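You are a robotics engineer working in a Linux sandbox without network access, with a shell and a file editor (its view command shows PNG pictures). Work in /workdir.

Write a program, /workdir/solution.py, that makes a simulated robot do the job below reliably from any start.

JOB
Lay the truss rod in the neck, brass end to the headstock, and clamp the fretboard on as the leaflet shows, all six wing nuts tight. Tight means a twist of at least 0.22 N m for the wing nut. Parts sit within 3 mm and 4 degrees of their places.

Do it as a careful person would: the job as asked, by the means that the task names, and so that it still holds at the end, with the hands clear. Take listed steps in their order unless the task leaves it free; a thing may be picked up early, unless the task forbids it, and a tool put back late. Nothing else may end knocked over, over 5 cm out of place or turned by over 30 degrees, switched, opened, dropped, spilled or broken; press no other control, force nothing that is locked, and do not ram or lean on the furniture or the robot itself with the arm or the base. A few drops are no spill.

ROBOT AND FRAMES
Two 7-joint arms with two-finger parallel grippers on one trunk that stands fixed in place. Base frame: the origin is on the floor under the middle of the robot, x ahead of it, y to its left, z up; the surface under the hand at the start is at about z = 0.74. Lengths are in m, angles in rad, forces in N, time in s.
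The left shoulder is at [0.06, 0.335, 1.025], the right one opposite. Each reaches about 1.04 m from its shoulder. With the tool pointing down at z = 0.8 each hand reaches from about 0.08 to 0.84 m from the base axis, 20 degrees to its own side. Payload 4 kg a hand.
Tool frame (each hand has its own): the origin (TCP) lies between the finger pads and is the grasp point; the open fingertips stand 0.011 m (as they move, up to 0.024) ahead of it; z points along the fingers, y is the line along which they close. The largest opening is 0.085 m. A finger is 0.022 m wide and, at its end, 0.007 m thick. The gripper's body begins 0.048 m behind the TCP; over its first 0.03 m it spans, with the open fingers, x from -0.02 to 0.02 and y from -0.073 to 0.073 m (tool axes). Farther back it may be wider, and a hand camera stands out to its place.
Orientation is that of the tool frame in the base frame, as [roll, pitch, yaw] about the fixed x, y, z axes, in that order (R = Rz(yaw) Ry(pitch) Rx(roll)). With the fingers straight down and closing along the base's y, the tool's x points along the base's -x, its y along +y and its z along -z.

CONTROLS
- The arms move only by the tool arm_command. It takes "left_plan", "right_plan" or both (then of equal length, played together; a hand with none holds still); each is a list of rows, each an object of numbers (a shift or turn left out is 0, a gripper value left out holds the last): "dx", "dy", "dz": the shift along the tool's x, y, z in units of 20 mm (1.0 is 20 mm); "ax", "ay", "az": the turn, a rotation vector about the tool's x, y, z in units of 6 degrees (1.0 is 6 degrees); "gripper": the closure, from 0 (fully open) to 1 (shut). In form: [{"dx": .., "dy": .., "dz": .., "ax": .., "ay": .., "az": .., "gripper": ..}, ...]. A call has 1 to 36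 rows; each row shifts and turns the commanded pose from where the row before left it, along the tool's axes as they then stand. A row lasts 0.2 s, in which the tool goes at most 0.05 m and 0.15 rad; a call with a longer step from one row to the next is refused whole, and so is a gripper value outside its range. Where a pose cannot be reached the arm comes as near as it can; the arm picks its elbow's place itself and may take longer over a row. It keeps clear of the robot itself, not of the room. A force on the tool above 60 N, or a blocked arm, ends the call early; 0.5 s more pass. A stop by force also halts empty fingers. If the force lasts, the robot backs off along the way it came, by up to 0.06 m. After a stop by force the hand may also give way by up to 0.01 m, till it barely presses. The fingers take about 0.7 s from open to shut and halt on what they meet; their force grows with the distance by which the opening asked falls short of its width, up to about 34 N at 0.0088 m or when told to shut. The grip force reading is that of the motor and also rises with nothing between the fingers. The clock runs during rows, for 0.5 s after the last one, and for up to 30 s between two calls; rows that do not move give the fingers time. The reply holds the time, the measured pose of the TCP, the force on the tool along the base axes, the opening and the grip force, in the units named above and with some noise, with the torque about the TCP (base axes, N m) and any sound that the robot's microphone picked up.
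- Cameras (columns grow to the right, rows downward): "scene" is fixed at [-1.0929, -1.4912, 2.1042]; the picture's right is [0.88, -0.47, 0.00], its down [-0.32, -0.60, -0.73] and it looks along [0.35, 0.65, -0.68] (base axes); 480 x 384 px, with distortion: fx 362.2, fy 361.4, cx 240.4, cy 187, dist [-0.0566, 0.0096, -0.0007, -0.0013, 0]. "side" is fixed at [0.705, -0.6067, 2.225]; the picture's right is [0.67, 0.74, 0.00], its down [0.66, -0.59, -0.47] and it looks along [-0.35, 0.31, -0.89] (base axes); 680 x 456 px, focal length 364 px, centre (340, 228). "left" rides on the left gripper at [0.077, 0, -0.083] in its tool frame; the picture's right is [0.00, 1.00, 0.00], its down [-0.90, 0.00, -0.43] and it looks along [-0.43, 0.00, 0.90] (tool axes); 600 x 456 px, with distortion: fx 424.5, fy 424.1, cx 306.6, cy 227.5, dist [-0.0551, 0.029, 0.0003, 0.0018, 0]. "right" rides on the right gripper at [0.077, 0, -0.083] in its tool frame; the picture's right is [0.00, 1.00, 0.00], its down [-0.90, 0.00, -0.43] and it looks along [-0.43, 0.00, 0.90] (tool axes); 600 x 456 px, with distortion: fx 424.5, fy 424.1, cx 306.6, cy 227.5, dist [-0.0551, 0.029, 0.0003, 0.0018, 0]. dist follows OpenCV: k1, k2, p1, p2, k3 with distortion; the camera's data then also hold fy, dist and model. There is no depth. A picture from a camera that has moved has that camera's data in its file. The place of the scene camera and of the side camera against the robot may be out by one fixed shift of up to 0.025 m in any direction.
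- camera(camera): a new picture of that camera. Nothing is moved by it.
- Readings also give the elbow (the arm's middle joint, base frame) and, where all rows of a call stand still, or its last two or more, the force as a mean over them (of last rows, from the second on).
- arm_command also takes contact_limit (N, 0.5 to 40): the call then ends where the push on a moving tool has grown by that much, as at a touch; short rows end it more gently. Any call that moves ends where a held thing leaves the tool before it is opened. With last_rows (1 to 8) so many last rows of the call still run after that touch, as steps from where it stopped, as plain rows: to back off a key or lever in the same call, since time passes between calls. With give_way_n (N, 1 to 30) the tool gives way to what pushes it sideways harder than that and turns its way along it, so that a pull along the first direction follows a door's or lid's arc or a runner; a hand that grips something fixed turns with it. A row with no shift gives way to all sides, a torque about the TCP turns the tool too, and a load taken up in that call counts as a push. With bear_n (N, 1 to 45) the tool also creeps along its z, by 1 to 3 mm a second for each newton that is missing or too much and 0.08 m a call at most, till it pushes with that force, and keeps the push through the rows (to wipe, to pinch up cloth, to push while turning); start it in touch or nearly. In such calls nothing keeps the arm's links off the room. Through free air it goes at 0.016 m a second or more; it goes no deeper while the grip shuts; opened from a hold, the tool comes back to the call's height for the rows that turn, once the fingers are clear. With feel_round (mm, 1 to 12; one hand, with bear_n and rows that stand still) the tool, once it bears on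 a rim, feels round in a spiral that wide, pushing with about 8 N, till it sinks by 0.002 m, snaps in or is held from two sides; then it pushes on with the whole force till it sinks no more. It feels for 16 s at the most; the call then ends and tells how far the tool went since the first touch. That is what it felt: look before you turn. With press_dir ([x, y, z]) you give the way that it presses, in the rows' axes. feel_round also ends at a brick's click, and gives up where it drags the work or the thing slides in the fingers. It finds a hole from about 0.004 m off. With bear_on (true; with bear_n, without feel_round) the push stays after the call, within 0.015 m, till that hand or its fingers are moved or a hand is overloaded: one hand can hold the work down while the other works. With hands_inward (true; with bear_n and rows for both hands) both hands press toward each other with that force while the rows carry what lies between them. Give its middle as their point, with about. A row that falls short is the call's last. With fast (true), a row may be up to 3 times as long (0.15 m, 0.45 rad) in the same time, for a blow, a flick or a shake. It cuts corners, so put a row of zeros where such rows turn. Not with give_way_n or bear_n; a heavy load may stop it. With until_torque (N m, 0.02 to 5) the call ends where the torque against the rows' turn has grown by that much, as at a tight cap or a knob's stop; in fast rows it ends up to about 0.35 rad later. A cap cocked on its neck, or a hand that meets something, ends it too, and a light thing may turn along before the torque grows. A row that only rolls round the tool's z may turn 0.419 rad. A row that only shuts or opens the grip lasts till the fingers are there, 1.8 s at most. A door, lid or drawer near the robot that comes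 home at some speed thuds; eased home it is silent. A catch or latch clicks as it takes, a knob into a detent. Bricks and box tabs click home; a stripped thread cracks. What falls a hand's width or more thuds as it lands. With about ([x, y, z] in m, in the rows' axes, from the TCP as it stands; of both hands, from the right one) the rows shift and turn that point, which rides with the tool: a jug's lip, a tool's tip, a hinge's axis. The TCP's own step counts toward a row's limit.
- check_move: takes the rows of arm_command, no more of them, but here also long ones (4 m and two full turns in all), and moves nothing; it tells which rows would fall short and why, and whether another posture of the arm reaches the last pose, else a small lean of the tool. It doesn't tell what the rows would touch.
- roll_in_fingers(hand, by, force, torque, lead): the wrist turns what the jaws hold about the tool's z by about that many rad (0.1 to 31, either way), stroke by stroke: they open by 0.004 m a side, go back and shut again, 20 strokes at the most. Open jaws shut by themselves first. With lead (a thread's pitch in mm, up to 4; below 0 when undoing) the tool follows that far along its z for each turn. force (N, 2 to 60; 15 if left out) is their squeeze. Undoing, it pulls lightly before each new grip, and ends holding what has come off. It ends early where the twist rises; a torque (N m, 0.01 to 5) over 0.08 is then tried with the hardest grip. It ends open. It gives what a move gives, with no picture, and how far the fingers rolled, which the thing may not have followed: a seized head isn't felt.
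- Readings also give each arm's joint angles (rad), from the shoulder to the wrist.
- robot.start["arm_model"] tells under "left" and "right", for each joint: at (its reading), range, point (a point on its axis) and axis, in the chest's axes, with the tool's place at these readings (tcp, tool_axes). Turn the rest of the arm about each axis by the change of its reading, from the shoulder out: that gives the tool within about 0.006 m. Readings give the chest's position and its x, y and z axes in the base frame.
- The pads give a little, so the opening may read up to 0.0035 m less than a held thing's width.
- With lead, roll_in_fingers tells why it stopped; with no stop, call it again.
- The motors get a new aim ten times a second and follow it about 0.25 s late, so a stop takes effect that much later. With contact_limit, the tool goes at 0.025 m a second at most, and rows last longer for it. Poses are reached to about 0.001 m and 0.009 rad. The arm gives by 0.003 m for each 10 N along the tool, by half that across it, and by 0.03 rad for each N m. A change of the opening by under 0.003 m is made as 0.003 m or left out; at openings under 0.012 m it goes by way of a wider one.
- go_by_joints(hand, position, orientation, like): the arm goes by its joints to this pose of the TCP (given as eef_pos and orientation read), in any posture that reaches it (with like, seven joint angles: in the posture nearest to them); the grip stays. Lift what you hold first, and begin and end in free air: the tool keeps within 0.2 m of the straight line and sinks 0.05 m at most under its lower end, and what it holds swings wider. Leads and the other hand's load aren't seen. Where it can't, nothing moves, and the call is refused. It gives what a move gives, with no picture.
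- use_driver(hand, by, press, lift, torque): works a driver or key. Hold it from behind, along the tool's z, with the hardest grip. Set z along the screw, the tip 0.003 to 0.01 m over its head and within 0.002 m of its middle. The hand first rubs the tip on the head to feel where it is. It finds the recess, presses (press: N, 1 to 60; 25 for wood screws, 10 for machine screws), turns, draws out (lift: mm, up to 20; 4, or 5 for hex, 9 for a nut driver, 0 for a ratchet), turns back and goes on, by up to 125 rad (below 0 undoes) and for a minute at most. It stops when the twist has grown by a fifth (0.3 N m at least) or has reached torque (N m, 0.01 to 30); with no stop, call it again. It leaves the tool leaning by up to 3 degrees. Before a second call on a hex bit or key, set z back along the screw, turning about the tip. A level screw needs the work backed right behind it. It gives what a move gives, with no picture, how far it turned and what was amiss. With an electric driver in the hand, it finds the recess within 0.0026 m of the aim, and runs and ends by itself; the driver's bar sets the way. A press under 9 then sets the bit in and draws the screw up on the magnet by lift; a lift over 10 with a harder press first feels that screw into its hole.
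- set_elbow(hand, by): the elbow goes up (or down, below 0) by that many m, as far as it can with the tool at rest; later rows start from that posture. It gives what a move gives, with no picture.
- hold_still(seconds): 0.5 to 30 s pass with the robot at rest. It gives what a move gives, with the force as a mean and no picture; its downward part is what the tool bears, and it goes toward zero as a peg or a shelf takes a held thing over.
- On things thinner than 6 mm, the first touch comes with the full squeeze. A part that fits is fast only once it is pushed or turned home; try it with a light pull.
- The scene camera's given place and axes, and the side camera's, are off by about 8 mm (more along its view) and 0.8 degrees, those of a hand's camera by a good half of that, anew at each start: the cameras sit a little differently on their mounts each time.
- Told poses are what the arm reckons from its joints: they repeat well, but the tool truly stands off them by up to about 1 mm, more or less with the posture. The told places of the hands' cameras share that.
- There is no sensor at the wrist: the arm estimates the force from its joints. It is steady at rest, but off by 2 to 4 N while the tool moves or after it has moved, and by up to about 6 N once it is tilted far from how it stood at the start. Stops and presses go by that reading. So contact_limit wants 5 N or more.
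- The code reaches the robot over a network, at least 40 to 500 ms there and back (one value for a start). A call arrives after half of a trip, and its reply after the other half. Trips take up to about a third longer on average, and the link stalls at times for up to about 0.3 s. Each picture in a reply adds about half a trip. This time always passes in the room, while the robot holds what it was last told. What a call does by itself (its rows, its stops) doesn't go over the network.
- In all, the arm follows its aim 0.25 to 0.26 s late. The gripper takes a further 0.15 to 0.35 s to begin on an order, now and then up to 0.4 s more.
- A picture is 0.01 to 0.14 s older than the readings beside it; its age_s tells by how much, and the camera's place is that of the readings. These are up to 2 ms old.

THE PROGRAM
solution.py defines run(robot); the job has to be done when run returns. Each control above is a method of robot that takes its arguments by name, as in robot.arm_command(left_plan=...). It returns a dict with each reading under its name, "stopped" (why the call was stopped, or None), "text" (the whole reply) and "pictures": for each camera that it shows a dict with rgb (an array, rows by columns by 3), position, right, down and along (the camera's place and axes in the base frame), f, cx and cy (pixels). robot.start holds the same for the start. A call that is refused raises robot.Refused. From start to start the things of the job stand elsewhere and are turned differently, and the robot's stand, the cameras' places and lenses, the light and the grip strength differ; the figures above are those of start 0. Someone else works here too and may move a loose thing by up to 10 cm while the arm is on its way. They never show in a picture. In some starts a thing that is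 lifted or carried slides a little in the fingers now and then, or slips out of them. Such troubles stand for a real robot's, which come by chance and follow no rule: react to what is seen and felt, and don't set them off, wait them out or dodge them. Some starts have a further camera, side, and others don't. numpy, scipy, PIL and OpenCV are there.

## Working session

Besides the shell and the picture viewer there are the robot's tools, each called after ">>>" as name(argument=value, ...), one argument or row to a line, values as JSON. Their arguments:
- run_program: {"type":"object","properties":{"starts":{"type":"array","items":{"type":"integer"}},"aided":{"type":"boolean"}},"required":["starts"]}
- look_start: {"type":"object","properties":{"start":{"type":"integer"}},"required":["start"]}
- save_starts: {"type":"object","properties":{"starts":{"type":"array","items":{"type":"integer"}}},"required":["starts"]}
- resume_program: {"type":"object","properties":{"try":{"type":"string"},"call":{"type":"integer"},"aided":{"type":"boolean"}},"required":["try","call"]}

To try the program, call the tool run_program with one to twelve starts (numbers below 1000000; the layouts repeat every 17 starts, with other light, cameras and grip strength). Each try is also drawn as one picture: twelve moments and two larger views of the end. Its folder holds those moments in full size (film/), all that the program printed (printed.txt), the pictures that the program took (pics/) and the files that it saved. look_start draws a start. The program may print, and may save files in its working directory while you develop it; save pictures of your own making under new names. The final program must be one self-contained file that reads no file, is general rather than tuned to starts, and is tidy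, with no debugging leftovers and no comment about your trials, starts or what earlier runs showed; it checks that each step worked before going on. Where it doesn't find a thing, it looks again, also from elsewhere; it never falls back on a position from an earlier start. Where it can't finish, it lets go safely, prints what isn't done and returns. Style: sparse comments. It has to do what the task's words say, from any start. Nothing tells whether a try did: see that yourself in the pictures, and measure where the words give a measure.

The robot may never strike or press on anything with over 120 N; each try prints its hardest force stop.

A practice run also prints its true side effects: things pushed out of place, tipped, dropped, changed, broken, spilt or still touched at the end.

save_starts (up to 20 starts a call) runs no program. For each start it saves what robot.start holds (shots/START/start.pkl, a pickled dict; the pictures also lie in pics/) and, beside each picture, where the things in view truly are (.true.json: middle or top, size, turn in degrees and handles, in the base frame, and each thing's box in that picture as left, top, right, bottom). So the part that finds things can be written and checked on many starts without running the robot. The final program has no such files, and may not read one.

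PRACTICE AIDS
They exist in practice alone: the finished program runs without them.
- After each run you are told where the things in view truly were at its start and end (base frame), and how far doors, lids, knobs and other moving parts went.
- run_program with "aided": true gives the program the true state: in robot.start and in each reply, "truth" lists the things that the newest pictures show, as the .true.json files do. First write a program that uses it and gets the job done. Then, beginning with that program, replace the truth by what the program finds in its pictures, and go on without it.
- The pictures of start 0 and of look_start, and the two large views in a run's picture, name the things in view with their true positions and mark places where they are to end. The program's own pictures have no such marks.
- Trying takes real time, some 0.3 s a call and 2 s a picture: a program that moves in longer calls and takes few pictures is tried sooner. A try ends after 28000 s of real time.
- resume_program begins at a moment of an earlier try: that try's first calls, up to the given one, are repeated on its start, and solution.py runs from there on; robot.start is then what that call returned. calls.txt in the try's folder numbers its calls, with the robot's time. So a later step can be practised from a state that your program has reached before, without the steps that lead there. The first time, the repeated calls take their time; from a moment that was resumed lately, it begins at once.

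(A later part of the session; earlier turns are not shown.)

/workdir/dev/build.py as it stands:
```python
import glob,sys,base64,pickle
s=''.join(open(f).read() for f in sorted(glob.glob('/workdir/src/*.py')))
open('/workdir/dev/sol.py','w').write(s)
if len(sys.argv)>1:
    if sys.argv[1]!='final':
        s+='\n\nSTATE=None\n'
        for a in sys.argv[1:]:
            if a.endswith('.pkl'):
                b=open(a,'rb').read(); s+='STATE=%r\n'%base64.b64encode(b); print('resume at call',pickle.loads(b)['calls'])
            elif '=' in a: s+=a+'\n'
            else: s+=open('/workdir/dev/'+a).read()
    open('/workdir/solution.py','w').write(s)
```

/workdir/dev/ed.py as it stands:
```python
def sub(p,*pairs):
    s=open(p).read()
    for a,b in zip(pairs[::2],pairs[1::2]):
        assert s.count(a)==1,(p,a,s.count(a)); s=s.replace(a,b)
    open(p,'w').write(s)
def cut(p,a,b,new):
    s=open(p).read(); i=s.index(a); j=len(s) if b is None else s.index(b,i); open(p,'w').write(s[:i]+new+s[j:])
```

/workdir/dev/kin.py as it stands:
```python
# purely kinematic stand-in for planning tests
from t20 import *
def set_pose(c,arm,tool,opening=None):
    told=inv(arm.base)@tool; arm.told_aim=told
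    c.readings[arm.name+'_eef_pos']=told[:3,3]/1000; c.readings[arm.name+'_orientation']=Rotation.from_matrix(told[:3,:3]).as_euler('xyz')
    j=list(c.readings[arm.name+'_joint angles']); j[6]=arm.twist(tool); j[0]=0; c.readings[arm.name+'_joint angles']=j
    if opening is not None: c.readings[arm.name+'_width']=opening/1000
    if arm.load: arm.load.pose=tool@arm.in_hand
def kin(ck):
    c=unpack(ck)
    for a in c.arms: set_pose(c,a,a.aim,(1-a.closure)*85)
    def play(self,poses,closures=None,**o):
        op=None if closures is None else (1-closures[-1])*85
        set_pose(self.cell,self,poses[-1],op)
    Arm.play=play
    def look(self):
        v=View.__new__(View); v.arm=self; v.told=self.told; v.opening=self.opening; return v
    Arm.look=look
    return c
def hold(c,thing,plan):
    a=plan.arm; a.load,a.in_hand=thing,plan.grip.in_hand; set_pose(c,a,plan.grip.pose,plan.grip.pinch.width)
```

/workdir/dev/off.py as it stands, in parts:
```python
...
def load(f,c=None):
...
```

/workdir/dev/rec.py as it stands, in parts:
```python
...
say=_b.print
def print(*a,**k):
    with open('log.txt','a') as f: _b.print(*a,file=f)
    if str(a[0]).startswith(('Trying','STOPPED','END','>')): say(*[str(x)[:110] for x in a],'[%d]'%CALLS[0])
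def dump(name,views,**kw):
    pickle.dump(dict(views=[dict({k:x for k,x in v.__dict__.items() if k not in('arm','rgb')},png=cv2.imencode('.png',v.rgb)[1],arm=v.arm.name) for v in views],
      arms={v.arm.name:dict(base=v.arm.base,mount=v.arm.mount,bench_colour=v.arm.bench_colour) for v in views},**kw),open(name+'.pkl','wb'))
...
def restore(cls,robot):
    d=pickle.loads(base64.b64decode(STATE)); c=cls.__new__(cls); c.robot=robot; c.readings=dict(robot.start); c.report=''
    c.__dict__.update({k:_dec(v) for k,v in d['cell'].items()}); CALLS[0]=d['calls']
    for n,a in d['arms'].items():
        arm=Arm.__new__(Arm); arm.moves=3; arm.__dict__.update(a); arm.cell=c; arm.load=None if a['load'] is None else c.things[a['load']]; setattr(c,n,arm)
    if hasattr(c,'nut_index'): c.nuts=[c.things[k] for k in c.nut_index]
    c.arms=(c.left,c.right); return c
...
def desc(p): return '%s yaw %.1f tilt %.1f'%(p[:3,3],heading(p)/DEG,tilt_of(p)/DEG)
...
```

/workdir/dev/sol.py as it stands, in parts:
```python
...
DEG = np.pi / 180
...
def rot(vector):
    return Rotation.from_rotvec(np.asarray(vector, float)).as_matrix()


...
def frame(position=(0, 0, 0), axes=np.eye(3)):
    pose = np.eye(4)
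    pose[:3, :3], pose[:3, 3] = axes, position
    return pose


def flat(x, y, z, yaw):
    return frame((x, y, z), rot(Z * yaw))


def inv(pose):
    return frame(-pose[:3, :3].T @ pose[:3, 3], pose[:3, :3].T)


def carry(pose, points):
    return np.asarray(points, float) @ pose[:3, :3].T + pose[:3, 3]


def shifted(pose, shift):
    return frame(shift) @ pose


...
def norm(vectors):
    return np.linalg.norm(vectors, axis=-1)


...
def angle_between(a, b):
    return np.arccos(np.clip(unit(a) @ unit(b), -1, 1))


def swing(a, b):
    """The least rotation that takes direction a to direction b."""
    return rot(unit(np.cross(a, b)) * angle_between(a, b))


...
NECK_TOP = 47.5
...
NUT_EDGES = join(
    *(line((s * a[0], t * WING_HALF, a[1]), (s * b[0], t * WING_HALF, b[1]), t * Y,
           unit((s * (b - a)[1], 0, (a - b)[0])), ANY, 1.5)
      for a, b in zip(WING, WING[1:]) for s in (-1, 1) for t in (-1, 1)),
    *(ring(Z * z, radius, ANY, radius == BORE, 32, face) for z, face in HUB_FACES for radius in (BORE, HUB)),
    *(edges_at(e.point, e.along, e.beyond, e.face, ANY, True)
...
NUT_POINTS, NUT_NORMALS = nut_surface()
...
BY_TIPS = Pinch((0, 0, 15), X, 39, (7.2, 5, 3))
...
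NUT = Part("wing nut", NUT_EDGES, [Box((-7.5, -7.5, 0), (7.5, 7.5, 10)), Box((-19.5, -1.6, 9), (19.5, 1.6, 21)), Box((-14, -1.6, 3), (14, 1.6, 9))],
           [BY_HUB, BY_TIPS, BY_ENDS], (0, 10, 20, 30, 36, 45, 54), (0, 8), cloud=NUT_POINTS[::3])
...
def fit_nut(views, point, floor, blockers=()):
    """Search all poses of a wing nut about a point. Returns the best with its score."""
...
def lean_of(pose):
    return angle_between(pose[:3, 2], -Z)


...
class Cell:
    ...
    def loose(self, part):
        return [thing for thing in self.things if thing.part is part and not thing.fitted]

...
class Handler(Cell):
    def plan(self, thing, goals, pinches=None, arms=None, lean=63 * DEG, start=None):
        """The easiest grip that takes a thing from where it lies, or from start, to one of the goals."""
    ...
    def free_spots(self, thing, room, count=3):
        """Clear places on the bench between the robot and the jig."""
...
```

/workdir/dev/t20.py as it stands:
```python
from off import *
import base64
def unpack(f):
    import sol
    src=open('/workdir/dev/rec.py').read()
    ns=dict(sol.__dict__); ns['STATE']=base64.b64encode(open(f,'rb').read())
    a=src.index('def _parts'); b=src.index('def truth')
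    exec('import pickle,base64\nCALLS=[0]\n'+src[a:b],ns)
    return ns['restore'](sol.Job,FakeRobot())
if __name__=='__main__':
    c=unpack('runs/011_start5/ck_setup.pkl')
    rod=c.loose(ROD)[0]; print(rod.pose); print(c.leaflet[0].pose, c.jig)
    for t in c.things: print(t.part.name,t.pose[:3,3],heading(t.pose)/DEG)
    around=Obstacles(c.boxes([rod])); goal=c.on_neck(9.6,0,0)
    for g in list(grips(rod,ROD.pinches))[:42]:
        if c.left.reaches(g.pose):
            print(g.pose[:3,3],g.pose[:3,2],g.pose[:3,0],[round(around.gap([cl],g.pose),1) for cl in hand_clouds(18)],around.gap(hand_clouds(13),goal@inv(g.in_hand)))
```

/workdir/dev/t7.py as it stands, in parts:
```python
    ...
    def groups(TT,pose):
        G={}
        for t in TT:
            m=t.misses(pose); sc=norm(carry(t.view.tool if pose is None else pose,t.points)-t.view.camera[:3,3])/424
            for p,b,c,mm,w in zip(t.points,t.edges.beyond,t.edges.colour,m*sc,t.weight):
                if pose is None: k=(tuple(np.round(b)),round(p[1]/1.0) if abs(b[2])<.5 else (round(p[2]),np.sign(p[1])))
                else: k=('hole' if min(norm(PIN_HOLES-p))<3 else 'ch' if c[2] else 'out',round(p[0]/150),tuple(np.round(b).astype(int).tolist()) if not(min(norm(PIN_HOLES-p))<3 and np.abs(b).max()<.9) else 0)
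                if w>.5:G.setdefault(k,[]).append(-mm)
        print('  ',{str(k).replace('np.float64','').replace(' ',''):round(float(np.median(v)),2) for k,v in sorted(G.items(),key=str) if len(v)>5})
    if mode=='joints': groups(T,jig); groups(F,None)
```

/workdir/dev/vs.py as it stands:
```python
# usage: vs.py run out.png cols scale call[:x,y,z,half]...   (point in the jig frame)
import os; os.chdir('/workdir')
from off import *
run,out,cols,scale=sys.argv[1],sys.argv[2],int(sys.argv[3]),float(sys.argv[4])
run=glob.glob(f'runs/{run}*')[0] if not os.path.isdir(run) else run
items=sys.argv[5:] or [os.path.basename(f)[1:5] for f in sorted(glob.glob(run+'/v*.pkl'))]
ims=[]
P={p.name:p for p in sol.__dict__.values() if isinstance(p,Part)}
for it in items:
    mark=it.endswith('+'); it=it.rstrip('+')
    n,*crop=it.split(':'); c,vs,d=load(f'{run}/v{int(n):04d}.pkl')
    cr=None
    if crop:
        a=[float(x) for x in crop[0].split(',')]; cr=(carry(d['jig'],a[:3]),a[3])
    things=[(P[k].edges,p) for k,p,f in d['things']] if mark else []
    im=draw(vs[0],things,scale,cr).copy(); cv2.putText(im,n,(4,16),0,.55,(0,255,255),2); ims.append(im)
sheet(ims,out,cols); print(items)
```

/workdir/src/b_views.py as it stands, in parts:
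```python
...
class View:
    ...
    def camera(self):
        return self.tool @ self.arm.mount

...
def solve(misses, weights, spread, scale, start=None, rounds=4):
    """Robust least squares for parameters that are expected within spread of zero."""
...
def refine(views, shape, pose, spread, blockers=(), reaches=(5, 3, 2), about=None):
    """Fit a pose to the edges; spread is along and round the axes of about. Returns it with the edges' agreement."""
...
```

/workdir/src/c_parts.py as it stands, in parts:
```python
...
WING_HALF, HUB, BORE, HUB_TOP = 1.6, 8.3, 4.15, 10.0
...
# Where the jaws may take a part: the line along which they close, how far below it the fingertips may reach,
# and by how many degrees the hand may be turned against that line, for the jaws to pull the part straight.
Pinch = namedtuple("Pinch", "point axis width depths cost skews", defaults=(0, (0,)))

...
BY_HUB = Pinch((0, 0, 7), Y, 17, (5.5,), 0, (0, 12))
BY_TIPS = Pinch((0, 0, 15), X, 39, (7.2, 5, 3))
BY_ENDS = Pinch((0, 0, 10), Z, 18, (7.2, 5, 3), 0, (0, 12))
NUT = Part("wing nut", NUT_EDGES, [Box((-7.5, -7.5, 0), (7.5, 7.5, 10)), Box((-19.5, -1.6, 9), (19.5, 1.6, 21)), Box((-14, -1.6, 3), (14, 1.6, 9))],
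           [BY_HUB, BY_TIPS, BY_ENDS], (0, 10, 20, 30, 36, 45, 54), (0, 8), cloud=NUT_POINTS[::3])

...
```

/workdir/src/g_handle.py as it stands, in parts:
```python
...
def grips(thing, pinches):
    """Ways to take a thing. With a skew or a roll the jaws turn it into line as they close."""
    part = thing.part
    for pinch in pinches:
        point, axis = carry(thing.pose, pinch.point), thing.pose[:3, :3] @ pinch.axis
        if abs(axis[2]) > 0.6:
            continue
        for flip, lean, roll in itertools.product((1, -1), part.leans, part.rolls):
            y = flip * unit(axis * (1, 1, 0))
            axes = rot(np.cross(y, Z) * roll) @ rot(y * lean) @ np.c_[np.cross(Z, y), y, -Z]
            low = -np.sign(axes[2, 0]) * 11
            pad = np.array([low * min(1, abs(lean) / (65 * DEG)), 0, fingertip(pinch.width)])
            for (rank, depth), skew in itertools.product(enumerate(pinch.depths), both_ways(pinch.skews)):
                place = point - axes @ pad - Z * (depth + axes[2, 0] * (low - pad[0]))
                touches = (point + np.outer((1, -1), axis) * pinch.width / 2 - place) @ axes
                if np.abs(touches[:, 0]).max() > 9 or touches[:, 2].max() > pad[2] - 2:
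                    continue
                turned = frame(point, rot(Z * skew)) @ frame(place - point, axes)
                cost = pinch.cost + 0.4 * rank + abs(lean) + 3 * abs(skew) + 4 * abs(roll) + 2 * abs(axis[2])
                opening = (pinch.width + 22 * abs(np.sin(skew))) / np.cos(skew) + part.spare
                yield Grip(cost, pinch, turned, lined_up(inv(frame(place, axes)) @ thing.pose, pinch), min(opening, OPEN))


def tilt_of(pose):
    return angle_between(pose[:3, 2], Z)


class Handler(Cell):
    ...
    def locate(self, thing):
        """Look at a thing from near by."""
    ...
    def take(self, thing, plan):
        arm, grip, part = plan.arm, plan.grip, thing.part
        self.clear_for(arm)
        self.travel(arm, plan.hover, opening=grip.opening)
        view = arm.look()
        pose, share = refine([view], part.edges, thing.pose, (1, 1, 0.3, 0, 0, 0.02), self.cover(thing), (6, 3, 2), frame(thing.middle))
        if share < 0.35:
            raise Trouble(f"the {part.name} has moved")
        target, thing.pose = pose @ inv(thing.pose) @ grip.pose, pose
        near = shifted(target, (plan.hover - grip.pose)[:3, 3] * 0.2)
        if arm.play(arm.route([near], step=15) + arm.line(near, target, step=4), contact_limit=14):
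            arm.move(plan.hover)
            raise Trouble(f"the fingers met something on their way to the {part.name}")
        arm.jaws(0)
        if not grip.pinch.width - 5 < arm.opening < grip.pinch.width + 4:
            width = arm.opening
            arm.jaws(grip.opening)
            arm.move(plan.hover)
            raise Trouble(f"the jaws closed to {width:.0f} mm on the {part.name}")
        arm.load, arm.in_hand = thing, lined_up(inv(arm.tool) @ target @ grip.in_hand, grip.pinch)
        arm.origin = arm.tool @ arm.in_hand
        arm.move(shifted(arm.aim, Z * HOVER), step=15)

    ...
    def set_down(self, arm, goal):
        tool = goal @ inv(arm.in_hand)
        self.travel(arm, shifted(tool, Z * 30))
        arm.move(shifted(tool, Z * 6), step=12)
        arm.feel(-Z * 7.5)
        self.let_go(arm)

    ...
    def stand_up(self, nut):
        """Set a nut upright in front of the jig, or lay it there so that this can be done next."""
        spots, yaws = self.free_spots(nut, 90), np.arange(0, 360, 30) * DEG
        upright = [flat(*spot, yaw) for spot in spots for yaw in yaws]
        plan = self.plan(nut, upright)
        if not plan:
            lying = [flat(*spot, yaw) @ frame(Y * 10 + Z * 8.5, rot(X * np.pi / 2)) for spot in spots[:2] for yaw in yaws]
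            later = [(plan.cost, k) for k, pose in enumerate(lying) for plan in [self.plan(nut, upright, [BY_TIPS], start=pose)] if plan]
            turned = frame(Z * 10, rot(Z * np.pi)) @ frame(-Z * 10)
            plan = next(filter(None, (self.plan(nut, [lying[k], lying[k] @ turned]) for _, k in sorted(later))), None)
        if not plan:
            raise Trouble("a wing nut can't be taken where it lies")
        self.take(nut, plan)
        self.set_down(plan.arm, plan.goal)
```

```bash
cd /workdir; cat runs/035_start17/log.txt | sed 's/np.float64//g' | cut -c1-200
```

```text
## step 6 put call 174 t=456
  [176] take clamp bar [ 758.57 -156.28  751.36] yaw 90.0 tilt 0.0 right: width 25 open 37 lean 0 twist 1.3 stretch 723 cost 1.3 -> goal lean 0 twist -0.7
     got width 24.9
   measure clamp bar 2 views [(0.66), (0.66)] slid 0.8 [ 0.2   0.39 -0.05  0.   -0.47  0.23]
   check clamp bar 1.0 0.65 [ 0.56 -0.21 -0.07 -0.   -0.12  0.  ]
## step 7 put call 193 t=514
  [195] take clamp bar [ 879.28 -212.5   751.29] yaw 95.4 tilt 0.0 right: width 25 open 69 lean 30 twist 0.9 stretch 716 cost 4.6 -> goal lean 30 twist -1.1
     got width 25.3
   measure clamp bar 2 views [(0.37), (0.33)] slid 2.6 [ 0.68 -0.12  0.48  0.04 -2.17 -0.07]
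   check clamp bar 1.0 1.13 [ 1.03  0.05 -0.19 -0.01 -0.16  0.01]
## step 8 start_nut call 212 t=564
  [216] take wing nut [441.84   0.75 748.2 ] yaw 126.2 tilt 90.0 left: width 39 open 51 lean 54 twist -1.9 stretch 529 cost 2.4 -> goal lean 36 twist 0.6
     got width 38.7
  [231] take wing nut [397.1   -0.55 740.1 ] yaw 179.3 tilt 0.0 right: width 17 open 29 lean 0 twist -0.8 stretch 477 cost 0.6 -> goal lean 0 twist -0.0
     got width 16.7
   measure wing nut 1 views [(0.82), (0.78)] slid 1.2 [ 0.76 -0.56 -0.73 -0.    0.36  0.  ]
   nut on stud [ 0.22  0.57 -3.03] [ 0.4 -0.9  4.5]
   turned [ 0.11  0.6  -4.03] [-2.9 -1.1  5. ]
   pulled [ 0.16  0.57 -4.03] [-2.6  0.2 -1. ]
## step 9 run_down call 244 t=659
## step 10 start_nut call 269 t=761
  [273] take wing nut [ 552.23 -186.25  757.  ] yaw 141.4 tilt 90.0 right: width 18 open 30 lean 20 twist 2.0 stretch 453 cost 1.4 -> goal lean 1 twist 2.2
     got width 17.6
  [289] take wing nut [393.71  83.87 751.12] yaw -178.5 tilt 102.5 right: width 18 open 30 lean 20 twist 2.2 stretch 457 cost 1.9 -> goal lean 2 twist 2.3
Trying again: the wing nut has moved.
  [307] take wing nut [393.93  83.27 748.17] yaw 3.7 tilt 90.0 right: width 18 open 30 lean 30 twist -1.1 stretch 434 cost 1.3 -> goal lean 10 twist -1.0
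     got width 18.5
  [323] take wing nut [394.54  83.41 748.1 ] yaw 6.0 tilt 90.0 right: width 18 open 30 lean 30 twist -1.0 stretch 429 cost 1.3 -> goal lean 10 twist -1.0
     got width 18.5
  [339] take wing nut [394.95  83.08 748.18] yaw -175.0 tilt 90.0 right: width 18 open 30 lean 30 twist -1.1 stretch 431 cost 1.3 -> goal lean 10 twist -1.0
     got width 18.5
  [355] take wing nut [394.17  83.43 751.79] yaw 3.5 tilt 104.0 right: width 18 open 30 lean 20 twist 2.3 stretch 453 cost 2.0 -> goal lean 2 twist 2.3
Trying again: the wing nut has moved.
  [372] take wing nut [ 760.13 -259.5   748.17] yaw -177.4 tilt 90.0 right: width 39 open 51 lean 36 twist -1.3 stretch 721 cost 3.0 -> goal lean 54 twist 1.9
     got width 38.7
  [387] take wing nut [397.65 -25.52 739.88] yaw 29.5 tilt 0.0 right: width 17 open 29 lean 0 twist -0.2 stretch 461 cost 0.6 -> goal lean 0 twist 0.0
     got width 16.7
   measure wing nut 2 views [(0.62), (0.62)] slid 1.7 [ 1.31 -0.78 -0.46 -0.02  2.65 -0.02]
   nut on stud [ 0.73  0.35 -3.25] [ 0.8 -1.2  6.5]
   [400] stopped: stopped in row 10 (left hand): the arm was blocked (arm near the other arm); the commanded pose is now the measured one
   turned [-0.16 -0.01 -4.05] [ 1.  -0.5  2.5]
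   pulled [-0.18 -0.08 -3.94] [ 2.   0.8 -7.8]
## step 11 run_down call 402 t=1162
## step 12 start_nut call 427 t=1272
  [432] take wing nut [394.85  83.1  748.18] yaw -172.8 tilt 90.0 right: width 18 open 30 lean 30 twist -1.0 stretch 426 cost 1.3 -> goal lean 13 twist -1.0
     got width 18.5
  [448] take wing nut [394.84  84.49 749.67] yaw 4.5 tilt 101.3 left: width 18 open 30 lean 8 twist 2.2 stretch 463 cost 3.4 -> goal lean 24 twist 2.6
     got width 19.6
  [462] take wing nut [397.56  83.95 748.28] yaw -175.7 tilt 90.0 right: width 18 open 30 lean 10 twist 2.4 stretch 573 cost 1.5 -> goal lean 8 twist 2.2
     got width 18.0
  [478] take wing nut [394.31  84.02 748.15] yaw 0.2 tilt 90.0 right: width 18 open 30 lean 30 twist -1.2 stretch 443 cost 1.3 -> goal lean 10 twist -1.0
     got width 18.7
Trying again: a wing nut can't be stood up.
  [503] take wing nut [ 330.84 -106.26  748.35] yaw 92.8 tilt 90.0 left: width 39 open 51 lean 0 twist -1.1 stretch 513 cost 0.7 -> goal lean 0 twist 0.6
     got width 38.7
  [519] take wing nut [ 393.5  -136.5   748.26] yaw 0.9 tilt 90.0 left: width 18 open 30 lean 20 twist -1.1 stretch 515 cost 1.0 -> goal lean 0 twist -0.9
     got width 18.0
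  [535] take wing nut [ 399.   -134.47  748.23] yaw -0.4 tilt 90.0 right: width 18 open 30 lean 10 twist -0.5 stretch 450 cost 0.9 -> goal lean 7 twist -0.6
     got width 18.5
  [549] take wing nut [ 393.87 -134.13  748.29] yaw 5.1 tilt 90.0 right: width 18 open 30 lean 10 twist -0.6 stretch 348 cost 1.0 -> goal lean 9 twist -0.5
     got width 18.0
Trying again: a wing nut can't be stood up.
  [573] take wing nut [ 399.87 -134.82  748.23] yaw 1.0 tilt 90.0 right: width 18 open 30 lean 10 twist -0.5 stretch 451 cost 0.9 -> goal lean 7 twist -0.6
     got width 18.0
  [587] take wing nut [ 395.52 -134.54  748.33] yaw 3.5 tilt 90.0 right: width 18 open 30 lean 10 twist -0.6 stretch 350 cost 1.0 -> goal lean 9 twist -0.5
     got width 18.0
  [601] take wing nut [ 399.86 -134.21  748.15] yaw -1.0 tilt 90.0 right: width 18 open 30 lean 10 twist -0.5 stretch 451 cost 0.9 -> goal lean 8 twist -0.6
     got width 18.0
  [615] take wing nut [ 394.8  -134.57  748.35] yaw 3.0 tilt 90.0 right: width 18 open 30 lean 10 twist -0.6 stretch 350 cost 1.0 -> goal lean 9 twist -0.5
     got width 18.5
Trying again: a wing nut can't be stood up.
  [639] take wing nut [ 763.57 -336.55  748.26] yaw 119.7 tilt 90.0 right: width 18 open 30 lean 10 twist 2.0 stretch 688 cost 1.4 -> goal lean 7 twist -1.0
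     got width 18.5
  [654] take wing nut [399.77 208.17 748.1 ] yaw 177.6 tilt 90.0 left: width 18 open 30 lean 10 twist -0.3 stretch 422 cost 1.1 -> goal lean 8 twist -0.4
     got width 18.0
  [668] take wing nut [394.06 208.77 748.14] yaw -2.2 tilt 90.0 right: width 18 open 30 lean 10 twist -1.1 stretch 605 cost 1.1 -> goal lean 9 twist -0.9
     got width 18.5
  [684] take wing nut [400.66 209.06 748.28] yaw -178.2 tilt 90.0 right: width 18 open 30 lean 10 twist -0.9 stretch 669 cost 1.1 -> goal lean 9 twist -1.1
     got width 18.0
STOPPED a wing nut can't be stood up 18
END t=1994 calls 696
```

```bash
cd /workdir && ls runs/035_start17 | grep -E '^v0(28|29|35|44)' | tr '\n' ' '; cat > dev/t29.py <<'E'
from kin import *
c=kin('runs/035_start17/ck_12.pkl')
nut=min(c.loose(NUT),key=lambda n:norm(n.middle-(394,83,748)))
print(nut.pose,nut.vague)
d=pickle.load(open('runs/035_start17/v0432.pkl','rb')) if 0 else None
spots=c.free_spots(nut,90); print(spots); yaws=np.arange(0,360,30)*DEG
upright=[flat(*s,y) for s in spots for y in yaws]
lying = [flat(*spot, yaw) @ frame(Y * 10 + Z * 8.5, rot(X * np.pi / 2)) for spot in spots[:2] for yaw in yaws]
nut.vague=False
for pose in lying[:12]:
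    p=c.plan(nut,upright,[BY_TIPS],start=pose); p2=c.plan(nut,upright,[BY_TIPS],start=shifted(pose,-Z*.3))
    print(pose[:3,3],pose[:3,2],p and (round(p.cost,1),p.arm.name,round(lean_of(p.grip.pose)/DEG)),p2 and round(p2.cost,1))
E
python3 dev/t29.py
```

```text
v0287.pkl v0289.pkl v0292.pkl v0295.pkl v0297.pkl v0353.pkl v0355.pkl v0358.pkl v0446.pkl v0448.pkl [[  1.     0.     0.   396.95]
 [  0.     1.     0.    72.37]
 [  0.     0.     1.   739.65]
 [  0.     0.     0.     1.  ]] True
[array([397.01,   0.  , 739.65]), array([397.01,  75.  , 739.65]), array([397.01, 150.  , 739.65])]
[397.01  10.   748.15] [ 0. -1.  0.] (np.float64(2.4), 'left', 30) 2.4
[392.01   8.66 748.15] [ 0.5  -0.87  0.  ] (np.float64(2.3), 'right', 30) 2.3
[388.35   5.   748.15] [ 0.87 -0.5   0.  ] None None
[387.01   0.   748.15] [ 1. -0.  0.] None None
[388.35  -5.   748.15] [0.87 0.5  0.  ] None None
[392.01  -8.66 748.15] [0.5  0.87 0.  ] None None
[397.01 -10.   748.15] [0. 1. 0.] (np.float64(2.3), 'right', 30) 2.3
[402.01  -8.66 748.15] [-0.5   0.87  0.  ] (np.float64(2.3), 'right', 36) 2.3
[405.67  -5.   748.15] [-0.87  0.5   0.  ] (np.float64(2.3), 'right', 36) 2.3
[407.01  -0.   748.15] [-1.  0.  0.] (np.float64(2.5), 'right', 30) 2.5
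[405.67   5.   748.15] [-0.87 -0.5   0.  ] (np.float64(2.4), 'left', 30) 2.4
[402.01   8.66 748.15] [-0.5  -0.87  0.  ] (np.float64(2.4), 'left', 30) 2.4
```

```bash
cd /workdir && python3 - <<'E'
import pickle,glob,numpy as np
np.set_printoptions(precision=2,suppress=True)
for n in (273,289,307,323,339,355,432,448,462,478,503,519,535,549,639,654):
    fs=sorted(glob.glob('runs/035_start17/v*.pkl')); f=[x for x in fs if int(x[-8:-4])>n][0]
    d=pickle.load(open(f,'rb'))
    for k,p,fit in d['things']:
        if k=='wing nut' and abs(p[2,2])<.5: print(n,f[-8:-4],p[:3,3],'x',p[:3,0],'z',p[:3,2])
E
python3 dev/vs.py 035 a.png 4 3 287:0,160,-40,55 289:0,160,-40,55 292:-22,163,-40,55 305:-22,163,-40,55 307:-22,163,-40,55 353:-22,163,-40,55 355:-22,163,-40,55 430:-22,163,-40,55
```

```text
273 0276 [ 552.23 -186.25  757.  ] x [-0.74  0.59 -0.32] z [-0.62 -0.78 -0.  ]
273 0276 [ 686.13 -395.28  748.07] x [ 0.72  0.7  -0.04] z [ 0.7  -0.72 -0.  ]
289 0292 [393.71  83.87 751.12] x [-0.93 -0.02 -0.36] z [ 0.11 -0.97 -0.22]
289 0292 [ 686.13 -395.28  748.07] x [ 0.72  0.7  -0.04] z [ 0.7  -0.72 -0.  ]
307 0310 [393.93  83.27 748.17] x [0.94 0.06 0.34] z [ 0.07 -1.   -0.  ]
323 0326 [394.54  83.41 748.1 ] x [0.94 0.1  0.34] z [ 0.1  -0.99 -0.  ]
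339 0342 [394.95  83.08 748.18] x [-0.93 -0.08 -0.35] z [ 0.09 -1.   -0.  ]
355 0358 [394.17  83.43 751.79] x [0.93 0.06 0.37] z [ 0.15 -0.96 -0.24]
432 0435 [394.85  83.1  748.18] x [-0.95 -0.12 -0.3 ] z [ 0.12 -0.99  0.  ]
448 0450 [394.84  84.49 749.67] x [0.91 0.07 0.4 ] z [ 0.16 -0.97 -0.2 ]
462 0465 [397.56  83.95 748.28] x [-0.95 -0.07  0.31] z [ 0.07 -1.   -0.  ]
478 0481 [394.31  84.02 748.15] x [0.94 0.   0.35] z [ 0. -1. -0.]
503 0506 [ 330.84 -106.26  748.35] x [-0.05  1.   -0.05] z [-1.   -0.05 -0.  ]
519 0522 [ 393.5  -136.5   748.26] x [0.94 0.01 0.34] z [-0.02  1.   -0.  ]
535 0537 [ 399.   -134.47  748.23] x [ 0.96 -0.01 -0.29] z [ 0.01  1.   -0.  ]
549 0551 [ 393.87 -134.13  748.29] x [0.94 0.08 0.33] z [-0.09  1.    0.  ]
639 0641 [ 763.57 -336.55  748.26] x [-0.5   0.87 -0.05] z [ 0.87  0.5  -0.  ]
654 0656 [399.77 208.17 748.1 ] x [-0.95  0.04  0.3 ] z [-0.04 -1.   -0.  ]
['287:0,160,-40,55', '289:0,160,-40,55', '292:-22,163,-40,55', '305:-22,163,-40,55', '307:-22,163,-40,55', '353:-22,163,-40,55', '355:-22,163,-40,55', '430:-22,163,-40,55']
```

View /workdir/view/a.png

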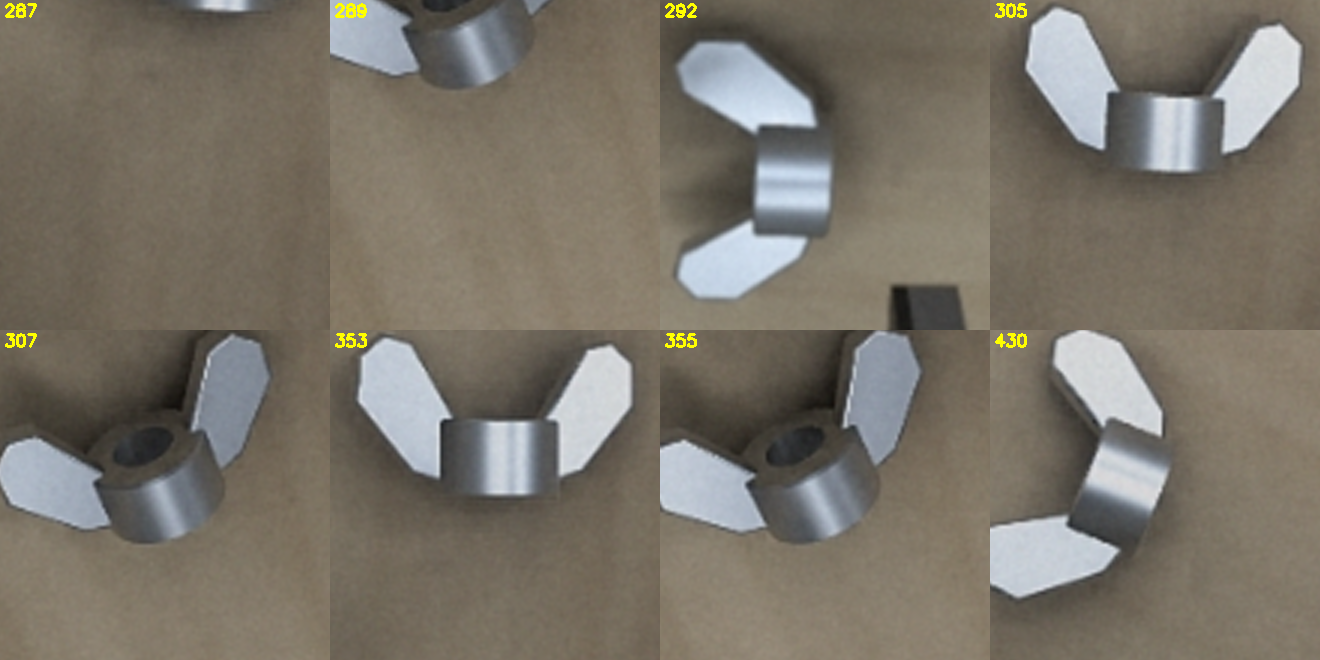

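```bash
cd /workdir && grep -h -B3 'jaws closed' runs/029*/printed.txt | cut -c1-200 | head -30; python3 - <<'E'
import sys; sys.path.insert(0,'dev')
from ed import *
sub('src/c_parts.py','''# and by how many degrees the hand may be turned against that line, for the jaws to pull the part straight.
Pinch = namedtuple("Pinch", "point axis width depths cost skews", defaults=(0, (0,)))''',
'''# by how many degrees the hand may be turned against that line, for the jaws to pull the part straight,
# how steep the line may be, and whether the fingertips' corners have to go right down to the floor.
Pinch = namedtuple("Pinch", "point axis width depths cost skews slope cornered", defaults=(0, (0,), 0.6, False))''',
'''BY_TIPS = Pinch((0, 0, 15), X, 39, (7.2, 5, 3))
''','''BY_TIPS = [Pinch((0, 0, 15), X, 39, (7.2, 5, 3), slope=0.18),
           *(Pinch((0, 0, 15.5), rot(Z * roll * DEG) @ X, 37.5, (7.1, 6.6), 0.3, slope=0.17, cornered=True) for roll in (-20, 20))]
''','[BY_HUB, BY_TIPS, BY_ENDS]','[BY_HUB, *BY_TIPS, BY_ENDS]')
sub('src/g_handle.py','if abs(axis[2]) > 0.6:','if abs(axis[2]) > pinch.slope:',
'low * min(1, abs(lean) / (65 * DEG))','low * min(1, pinch.cornered + abs(lean) / (65 * DEG))',
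'self.plan(nut, upright, [BY_TIPS], start=pose)','self.plan(nut, upright, BY_TIPS, start=pose)',
'''        target, thing.pose = pose @ inv(thing.pose) @ grip.pose, pose
''','''        sunk = Z * (BORE * 2 - grip.pinch.depths[0]) * grip.pinch.cornered
        target, thing.pose = shifted(pose @ inv(thing.pose) @ grip.pose, -sunk), pose
''','inv(arm.tool) @ target @ grip.in_hand','inv(arm.tool) @ shifted(target, sunk) @ grip.in_hand')
E
cat > dev/x1.py <<'E'
def run(robot):
    import traceback
    job=restore(Job,robot); job.tried=[]
    try:
      for nut in sorted(job.loose(NUT),key=lambda n:norm(n.middle-(394,83,748))):
        for k in range(3):
            job.locate(nut); say('nut',desc(nut.pose),nut.pose[:3,0])
            if tilt_of(nut.pose)<.1: break
            try:
                if k==0 and abs(nut.pose[2,0])<.2:
                    spots=job.free_spots(nut,90); lying=[flat(*spot,yaw*DEG)@frame(Y*10+Z*8.5,rot(X*np.pi/2)) for spot in spots for yaw in (0,30,180,210,240,270,300,330)]
                    plan=job.plan(nut,lying,[BY_ENDS])
                    if plan: job.take(nut,plan); job.set_down(plan.arm,plan.goal); continue
                job.stand_up(nut)
            except Trouble as t: say('trouble',t)
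    except Exception as e: say(traceback.format_exc())
E
python3 dev/build.py rec.py runs/035_start17/ck_12.pkl x1.py
```

```text
## step 9 run_down call 265 t=649
## step 10 start_nut call 301 t=773
  [305] take wing nut [ 552.26 -185.52  757.1 ] yaw 141.3 tilt 90.0 right: width 39 open 51 lean 60 twist 1.2 stretch 333 cost 3.1 -> goal lean 30 twist 0.6
Trying again: the jaws closed to 0 mm on the wing nut.
--
       t: 839.4
Trying again: the right hand was stopped on its way: the arm fell short.
  [340] take wing nut [ 331.44 -106.13  748.24] yaw 93.0 tilt 90.0 left: width 39 open 64 lean 31 twist 1.4 stretch 567 cost 5.1 -> goal lean 60 twist 1.2
Trying again: the jaws closed to 12 mm on the wing nut.
  [360] take wing nut [ 765.   -335.53  748.24] yaw -59.3 tilt 90.0 right: width 18 open 30 lean 0 twist 2.1 stretch 715 cost 1.2 -> goal lean 1 twist -0.0
     got width 17.2
  [375] take wing nut [388.98   5.93 747.88] yaw 44.9 tilt 90.0 right: width 39 open 57 lean 30 twist -1.4 stretch 470 cost 3.8 -> goal lean 60 twist 1.0
STOPPED the jaws closed to 11 mm on the wing nut 20
--
## step 9 run_down call 225 t=502
## step 10 start_nut call 261 t=604
  [265] take wing nut [ 511.1  -236.25  757.68] yaw 93.5 tilt 90.0 left: width 39 open 51 lean 60 twist -1.4 stretch 617 cost 3.1 -> goal lean 30 twist 0.2
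Trying again: the jaws closed to 0 mm on the wing nut.
  [285] take wing nut [ 765.75 -221.33  752.06] yaw 115.2 tilt 119.4 right: width 39 open 51 lean 10 twist 0.3 stretch 675 cost 2.5 -> goal lean 39 twist -2.0
     got width 38.8
  [300] take wing nut [386.18   4.89 748.08] yaw 45.6 tilt 90.0 left: width 39 open 57 lean 30 twist 0.1 stretch 638 cost 3.7 -> goal lean 60 twist 1.2
Trying again: the jaws closed to 0 mm on the wing nut.
  [320] take wing nut [360.48  13.29 751.79] yaw -117.4 tilt 120.4 right: width 39 open 51 lean 0 twist -1.4 stretch 460 cost 2.0 -> goal lean 30 twist 1.2
     got width 38.8
  [336] take wing nut [385.85   5.57 747.73] yaw -132.8 tilt 90.0 left: width 39 open 57 lean 30 twist 0.1 stretch 638 cost 4.1 -> goal lean 60 twist 1.2
Trying again: the jaws closed to 16 mm on the wing nut.
  [355] take wing nut [ 846.28 -189.57  747.7 ] yaw -112.5 tilt 90.0 right: width 39 open 64 lean 60 twist -0.3 stretch 522 cost 3.8 -> goal lean 30 twist 0.3
STOPPED the jaws closed to 11 mm on the wing nut 20
--
     got width 18.3
resume at call 427
```

>>> resume_program(
  try="035_start17",
  call=427,
)

```text
start 17: the program ran to its end; ended at 1542 s after 100 calls; force stops 0; side effects: none; picture: runs/036_start17/film.png
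truly, at the start (base frame, m): blue truss rod middle [0.773, 0.376, 0.745], turned -89.0 degrees; slotted rosewood fretboard middle [0.697, 0.354, 0.76], turned -86.0 degrees; long maple caul middle [0.689, -0.137, 0.752], turned -92.0 degrees; brass locating pin middle [0.604, -0.231, 0.766], turned -88.0 degrees; brass locating pin middle [0.606, -0.287, 0.766], turned -88.0 degrees; red clamp bar middle [0.758, 0.031, 0.746], turned -8.0 degrees; red clamp bar middle [0.759, -0.156, 0.746], turned 0.0 degrees; red clamp bar middle [0.879, -0.212, 0.746], turned 5.0 degrees; wing nut middle [0.433, -0.005, 0.748], turned -54.0 degrees; wing nut middle [0.694, -0.403, 0.748], turned 45.0 degrees; wing nut middle [0.761, -0.27, 0.748], turned 4.0 degrees; wing nut middle [0.545, -0.194, 0.757], turned -39.0 degrees; wing nut middle [0.774, -0.331, 0.748], turned 120.0 degrees; neck clamping jig middle [0.557, 0.19, 0.79], turned -90.0 degrees; wing nut board middle [0.557, -0.261, 0.75], turned -88.0 degrees
truly, at the end (base frame, m): slotted rosewood fretboard middle [0.557, 0.105, 0.791], turned -90.0 degrees; long maple caul middle [0.557, 0.105, 0.806], turned -90.0 degrees; red clamp bar middle [0.558, -0.045, 0.824], turned -90.0 degrees; red clamp bar middle [0.557, 0.105, 0.824], turned -90.0 degrees; red clamp bar middle [0.558, 0.254, 0.824], turned -90.0 degrees; wing nut middle [0.622, -0.399, 0.747], turned 75.0 degrees; wing nut middle [0.604, -0.045, 0.841], turned 95.0 degrees; wing nut middle [0.397, -0.001, 0.75], turned 29.0 degrees; wing nut middle [0.398, -0.1, 0.75], turned 178.0 degrees; wing nut board middle [0.557, -0.261, 0.75], turned -88.0 degrees; short brace middle [0.567, -0.564, 0.745], turned 0.0 degrees; short brace middle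 [0.587, -0.608, 0.745], turned 3.0 degrees; short brace middle [0.607, -0.652, 0.745], turned -2.0 degrees; black speed knob middle [0.429, 0.811, 0.747], turned -90.0 degrees; short tone bar middle [0.432, -0.608, 0.747], turned 2.0 degrees; knurled thumb bolt middle [0.617, 0.775, 0.762], turned -90.0 degrees
nut [394.29  83.02 748.39] yaw 7.1 tilt 90.0 [0.95 0.12 0.27]
nut [396.59  -0.75 740.13] yaw 28.6 tilt 0.0 [ 0.88  0.48 -0.  ]
nut [ 330.97 -106.58  748.3 ] yaw -87.2 tilt 90.0 [ 0.05 -1.    0.04]
nut [403.6  105.52 748.03] yaw -30.9 tilt 90.0 [ 0.81 -0.48 -0.33]
nut [396.54  99.35 739.98] yaw -28.6 tilt 0.0 [ 0.88 -0.48  0.  ]
nut [ 764.29 -336.67  748.38] yaw -58.7 tilt 90.0 [ 0.52 -0.85  0.01]
nut [ 379.4  -183.05  748.27] yaw 4.0 tilt 90.0 [ 0.95  0.07 -0.3 ]
nut [ 397.8  -100.8   739.86] yaw -2.1 tilt 0.0 [ 1.   -0.04 -0.  ]
nut [ 685.77 -395.88  748.38] yaw 44.6 tilt 90.0 [0.71 0.7  0.02]
trouble the wing nut has moved
Traceback (most recent call last):
  File "solution.py", line 1737, in run
    job.locate(nut); say('nut',desc(nut.pose),nut.pose[:3,0])
    ~~~~~~~~~~^^^^^
  File "solution.py", line 1303, in locate
    raise Trouble(f"the {part.name} is not where it was")
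<run_path>.Trouble: the wing nut is not where it was
```

```bash
cd /workdir && cat runs/036_start17/log.txt | cut -c1-200; head -5 runs/035_start17/calls.txt | cut -c1-100; wc -l runs/035_start17/calls.txt
```

```text
  [432] take wing nut [394.29  83.02 748.39] yaw 7.1 tilt 90.0 right: width 38 open 50 lean 54 twist 1.3 stretch 403 cost 2.7 -> goal lean 36 twist 0.7
     got width 38.5
  [453] take wing nut [ 330.97 -106.58  748.3 ] yaw -87.2 tilt 90.0 left: width 18 open 30 lean 0 twist 0.5 stretch 516 cost 0.5 -> goal lean 2 twist -0.1
     got width 17.6
  [468] take wing nut [403.6  105.52 748.03] yaw -30.9 tilt 90.0 left: width 38 open 50 lean 54 twist -2.2 stretch 515 cost 2.7 -> goal lean 36 twist 0.8
     got width 38.5
  [487] take wing nut [ 764.29 -336.67  748.38] yaw -58.7 tilt 90.0 right: width 18 open 30 lean 0 twist -1.0 stretch 715 cost 1.2 -> goal lean 1 twist -0.5
     got width 18.0
  [501] take wing nut [ 379.4  -183.05  748.27] yaw 4.0 tilt 90.0 left: width 38 open 50 lean 54 twist 0.8 stretch 393 cost 2.6 -> goal lean 36 twist 0.8
     got width 38.5
  [521] take wing nut [ 685.77 -395.88  748.38] yaw 44.6 tilt 90.0 right: width 18 open 30 lean 0 twist 0.9 stretch 638 cost 0.8 -> goal lean 1 twist -1.0
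1 7.0 s arm_command
2 13.9 s arm_command
3 14.3 s camera
4 16.7 s arm_command
5 17.1 s camera
696 runs/035_start17/calls.txt
```

```bash
cd /workdir && cat > dev/t30.py <<'E'
from off import *
import re,os
from multiprocessing import Pool
cases=[]
for run in sorted(glob.glob('runs/0[23]*')):
    f=run+'/log.txt' if os.path.exists(run+'/log.txt') else run+'/printed.txt'
    if not os.path.exists(f): continue
    for m in re.finditer(r'\[(\d+)\] take wing nut \[([^\]]*)\] yaw (\S+) tilt (\S+)',open(f).read()):
        n=int(m[1]); a,b=f'{run}/v{n-2:04d}.pkl',f'{run}/v{n:04d}.pkl'
        if os.path.exists(a) and os.path.exists(b): cases.append((a,b,np.array(m[2].split(),float),float(m[4])))
def get(case):
    c,v1,d=load(case[0]); _,v2,_=load(case[1],c); views=v1+v2
    c.level=d['jig'][2,3]-NECK_TOP
    # aim point of the two views
    A=np.zeros((3,3));B=np.zeros(3)
    for v in views:
        o,u=v.camera[:3,3],v.camera[:3,2]; M=np.eye(3)-np.outer(u,u); A+=M;B+=M@o
    return c,views,np.linalg.solve(A,B)
def one(case):
    c,views,point=get(case)
    if norm(point-case[2])>30: return None
    pose,score=fit_nut(views,point,c.level)
    p1,s1=refine(views,NUT_EDGES,pose,(1,1,1,.1,.1,.1),reaches=(3,2,2))
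    low=lambda p:carry(p,NUT_POINTS)[:,2].min()-c.level
    return case[0][5:],score,pose,p1,s1,low(pose),low(p1)
if __name__=='__main__':
    R=[r for r in Pool(8).map(one,cases) if r]; print(len(cases),len(R))
    pickle.dump(R,open('dev/nutfits.pkl','wb'))
    for n,score,p0,p1,s1,l0,l1 in R:
        t=tilt_of(p1)/DEG
        if min(abs(t-x) for x in (0,90))>4 or s1<.62 or min(abs(l1),abs(l1-9))>1.2: print(n,'score %.0f tilt %.0f->%.0f low %.1f->%.1f share %.2f'%(score,tilt_of(p0)/DEG,t,l0,l1,s1))
    print(np.percentile([r[4] for r in R],[0,10,50,90]))
E
nproc; time python3 dev/t30.py
```

```text
2
67 67
023_start5/v0225.pkl score 20 tilt 148->156 low -0.2->-0.4 share 0.43
026_start5/v0225.pkl score 18 tilt 147->153 low -0.2->-1.2 share 0.36
029_start3/v0195.pkl score 138 tilt 97->95 low 0.3->1.0 share 0.55
029_start3/v0283.pkl score 98 tilt 123->119 low 0.5->2.1 share 0.83
029_start3/v0318.pkl score 96 tilt 123->120 low -0.5->0.7 share 0.75
029_start3/v0334.pkl score 131 tilt 99->92 low -0.5->-1.3 share 0.81
029_start3/v0353.pkl score 132 tilt 95->91 low 1.1->1.7 share 0.72
029_start4/v0408.pkl score 67 tilt 5->4 low -0.2->0.0 share 0.78
035_start17/v0337.pkl score 132 tilt 102->104 low -0.4->-2.3 share 0.54
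035_start17/v0517.pkl score 131 tilt 101->95 low 0.1->0.0 share 0.50
036_start17/v0485.pkl score 131 tilt 96->92 low 1.7->1.4 share 0.66
[0.36 0.69 0.82 0.88]
real	0m24.331s
user	0m44.340s
sys	0m3.364s
```

```bash
cd /workdir && cat > dev/t31.py <<'E'
from t30 import *
def rested(level,pose,within):
    axes,axis=pose[:3,:3],pose[:3,2]
    for target in (Z,axis*(1,1,0)):
        if angle_between(axis,target)<within: axes=swing(axis,target)@axes; break
    pose=frame(carry(pose,Z*12)-12*axes[:,2],axes)
    low=carry(pose,NUT_POINTS)[:,2].min()-.2
    floor=min((level,level+9),key=lambda z:abs(z-low))
    return shifted(pose,Z*.7*(floor-low)) if abs(floor-low)<3 else pose
def one(case):
    c,views,point=get(case)
    if norm(point-case[2])>30: return None
    out=[]
    for k in range(3):
        pose,score=fit_nut(views,point+np.random.default_rng(k).normal(size=3)*(2,2,0),c.level)
        fits=[refine(views,NUT_EDGES,p,(1,1,1,.1,.1,.1),reaches=(4,3,2)) for p in (pose,rested(c.level,pose,25*DEG))]
        p,s=max(fits,key=lambda f:f[1])
        out.append(('%.0f/%.0f'%(tilt_of(fits[0][0])/DEG,tilt_of(fits[1][0])/DEG),round(float(fits[0][1]),2),round(float(fits[1][1]),2),tilt_of(p)/DEG))
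    return case[0][5:],out
if __name__=='__main__':
    for n,out in [r for r in Pool(2).map(one,cases) if r]:
        if any(min(abs(o[3]-x) for x in (0,90))>4 or max(o[1:3])<.65 or abs(o[1]-o[2])>.1 for o in out): print(n,[o[:3] for o in out])
E
time python3 dev/t31.py
```

```text
023_start5/v0225.pkl [('32/34', 0.42, 0.38), ('25/25', 0.56, 0.55), ('18/3', 0.6, 0.76)]
026_start5/v0225.pkl [('158/158', 0.42, 0.41), ('5/1', 0.81, 0.84), ('27/27', 0.39, 0.39)]
029_start3/v0195.pkl [('93/91', 0.69, 0.77), ('91/91', 0.66, 0.78), ('91/91', 0.68, 0.77)]
029_start3/v0283.pkl [('119/119', 0.83, 0.84), ('119/119', 0.83, 0.84), ('119/119', 0.83, 0.84)]
029_start3/v0318.pkl [('120/120', 0.75, 0.75), ('120/120', 0.75, 0.76), ('120/120', 0.75, 0.75)]
035_start17/v0353.pkl [('92/91', 0.84, 0.79), ('92/91', 0.86, 0.79), ('103/91', 0.61, 0.79)]
035_start17/v0599.pkl [('70/89', 0.28, 0.3), ('91/91', 0.75, 0.81), ('71/88', 0.23, 0.29)]
036_start17/v0485.pkl [('95/93', 0.5, 0.54), ('92/91', 0.68, 0.69), ('92/92', 0.62, 0.68)]
real	1m15.896s
user	2m23.202s
sys	0m6.801s
```

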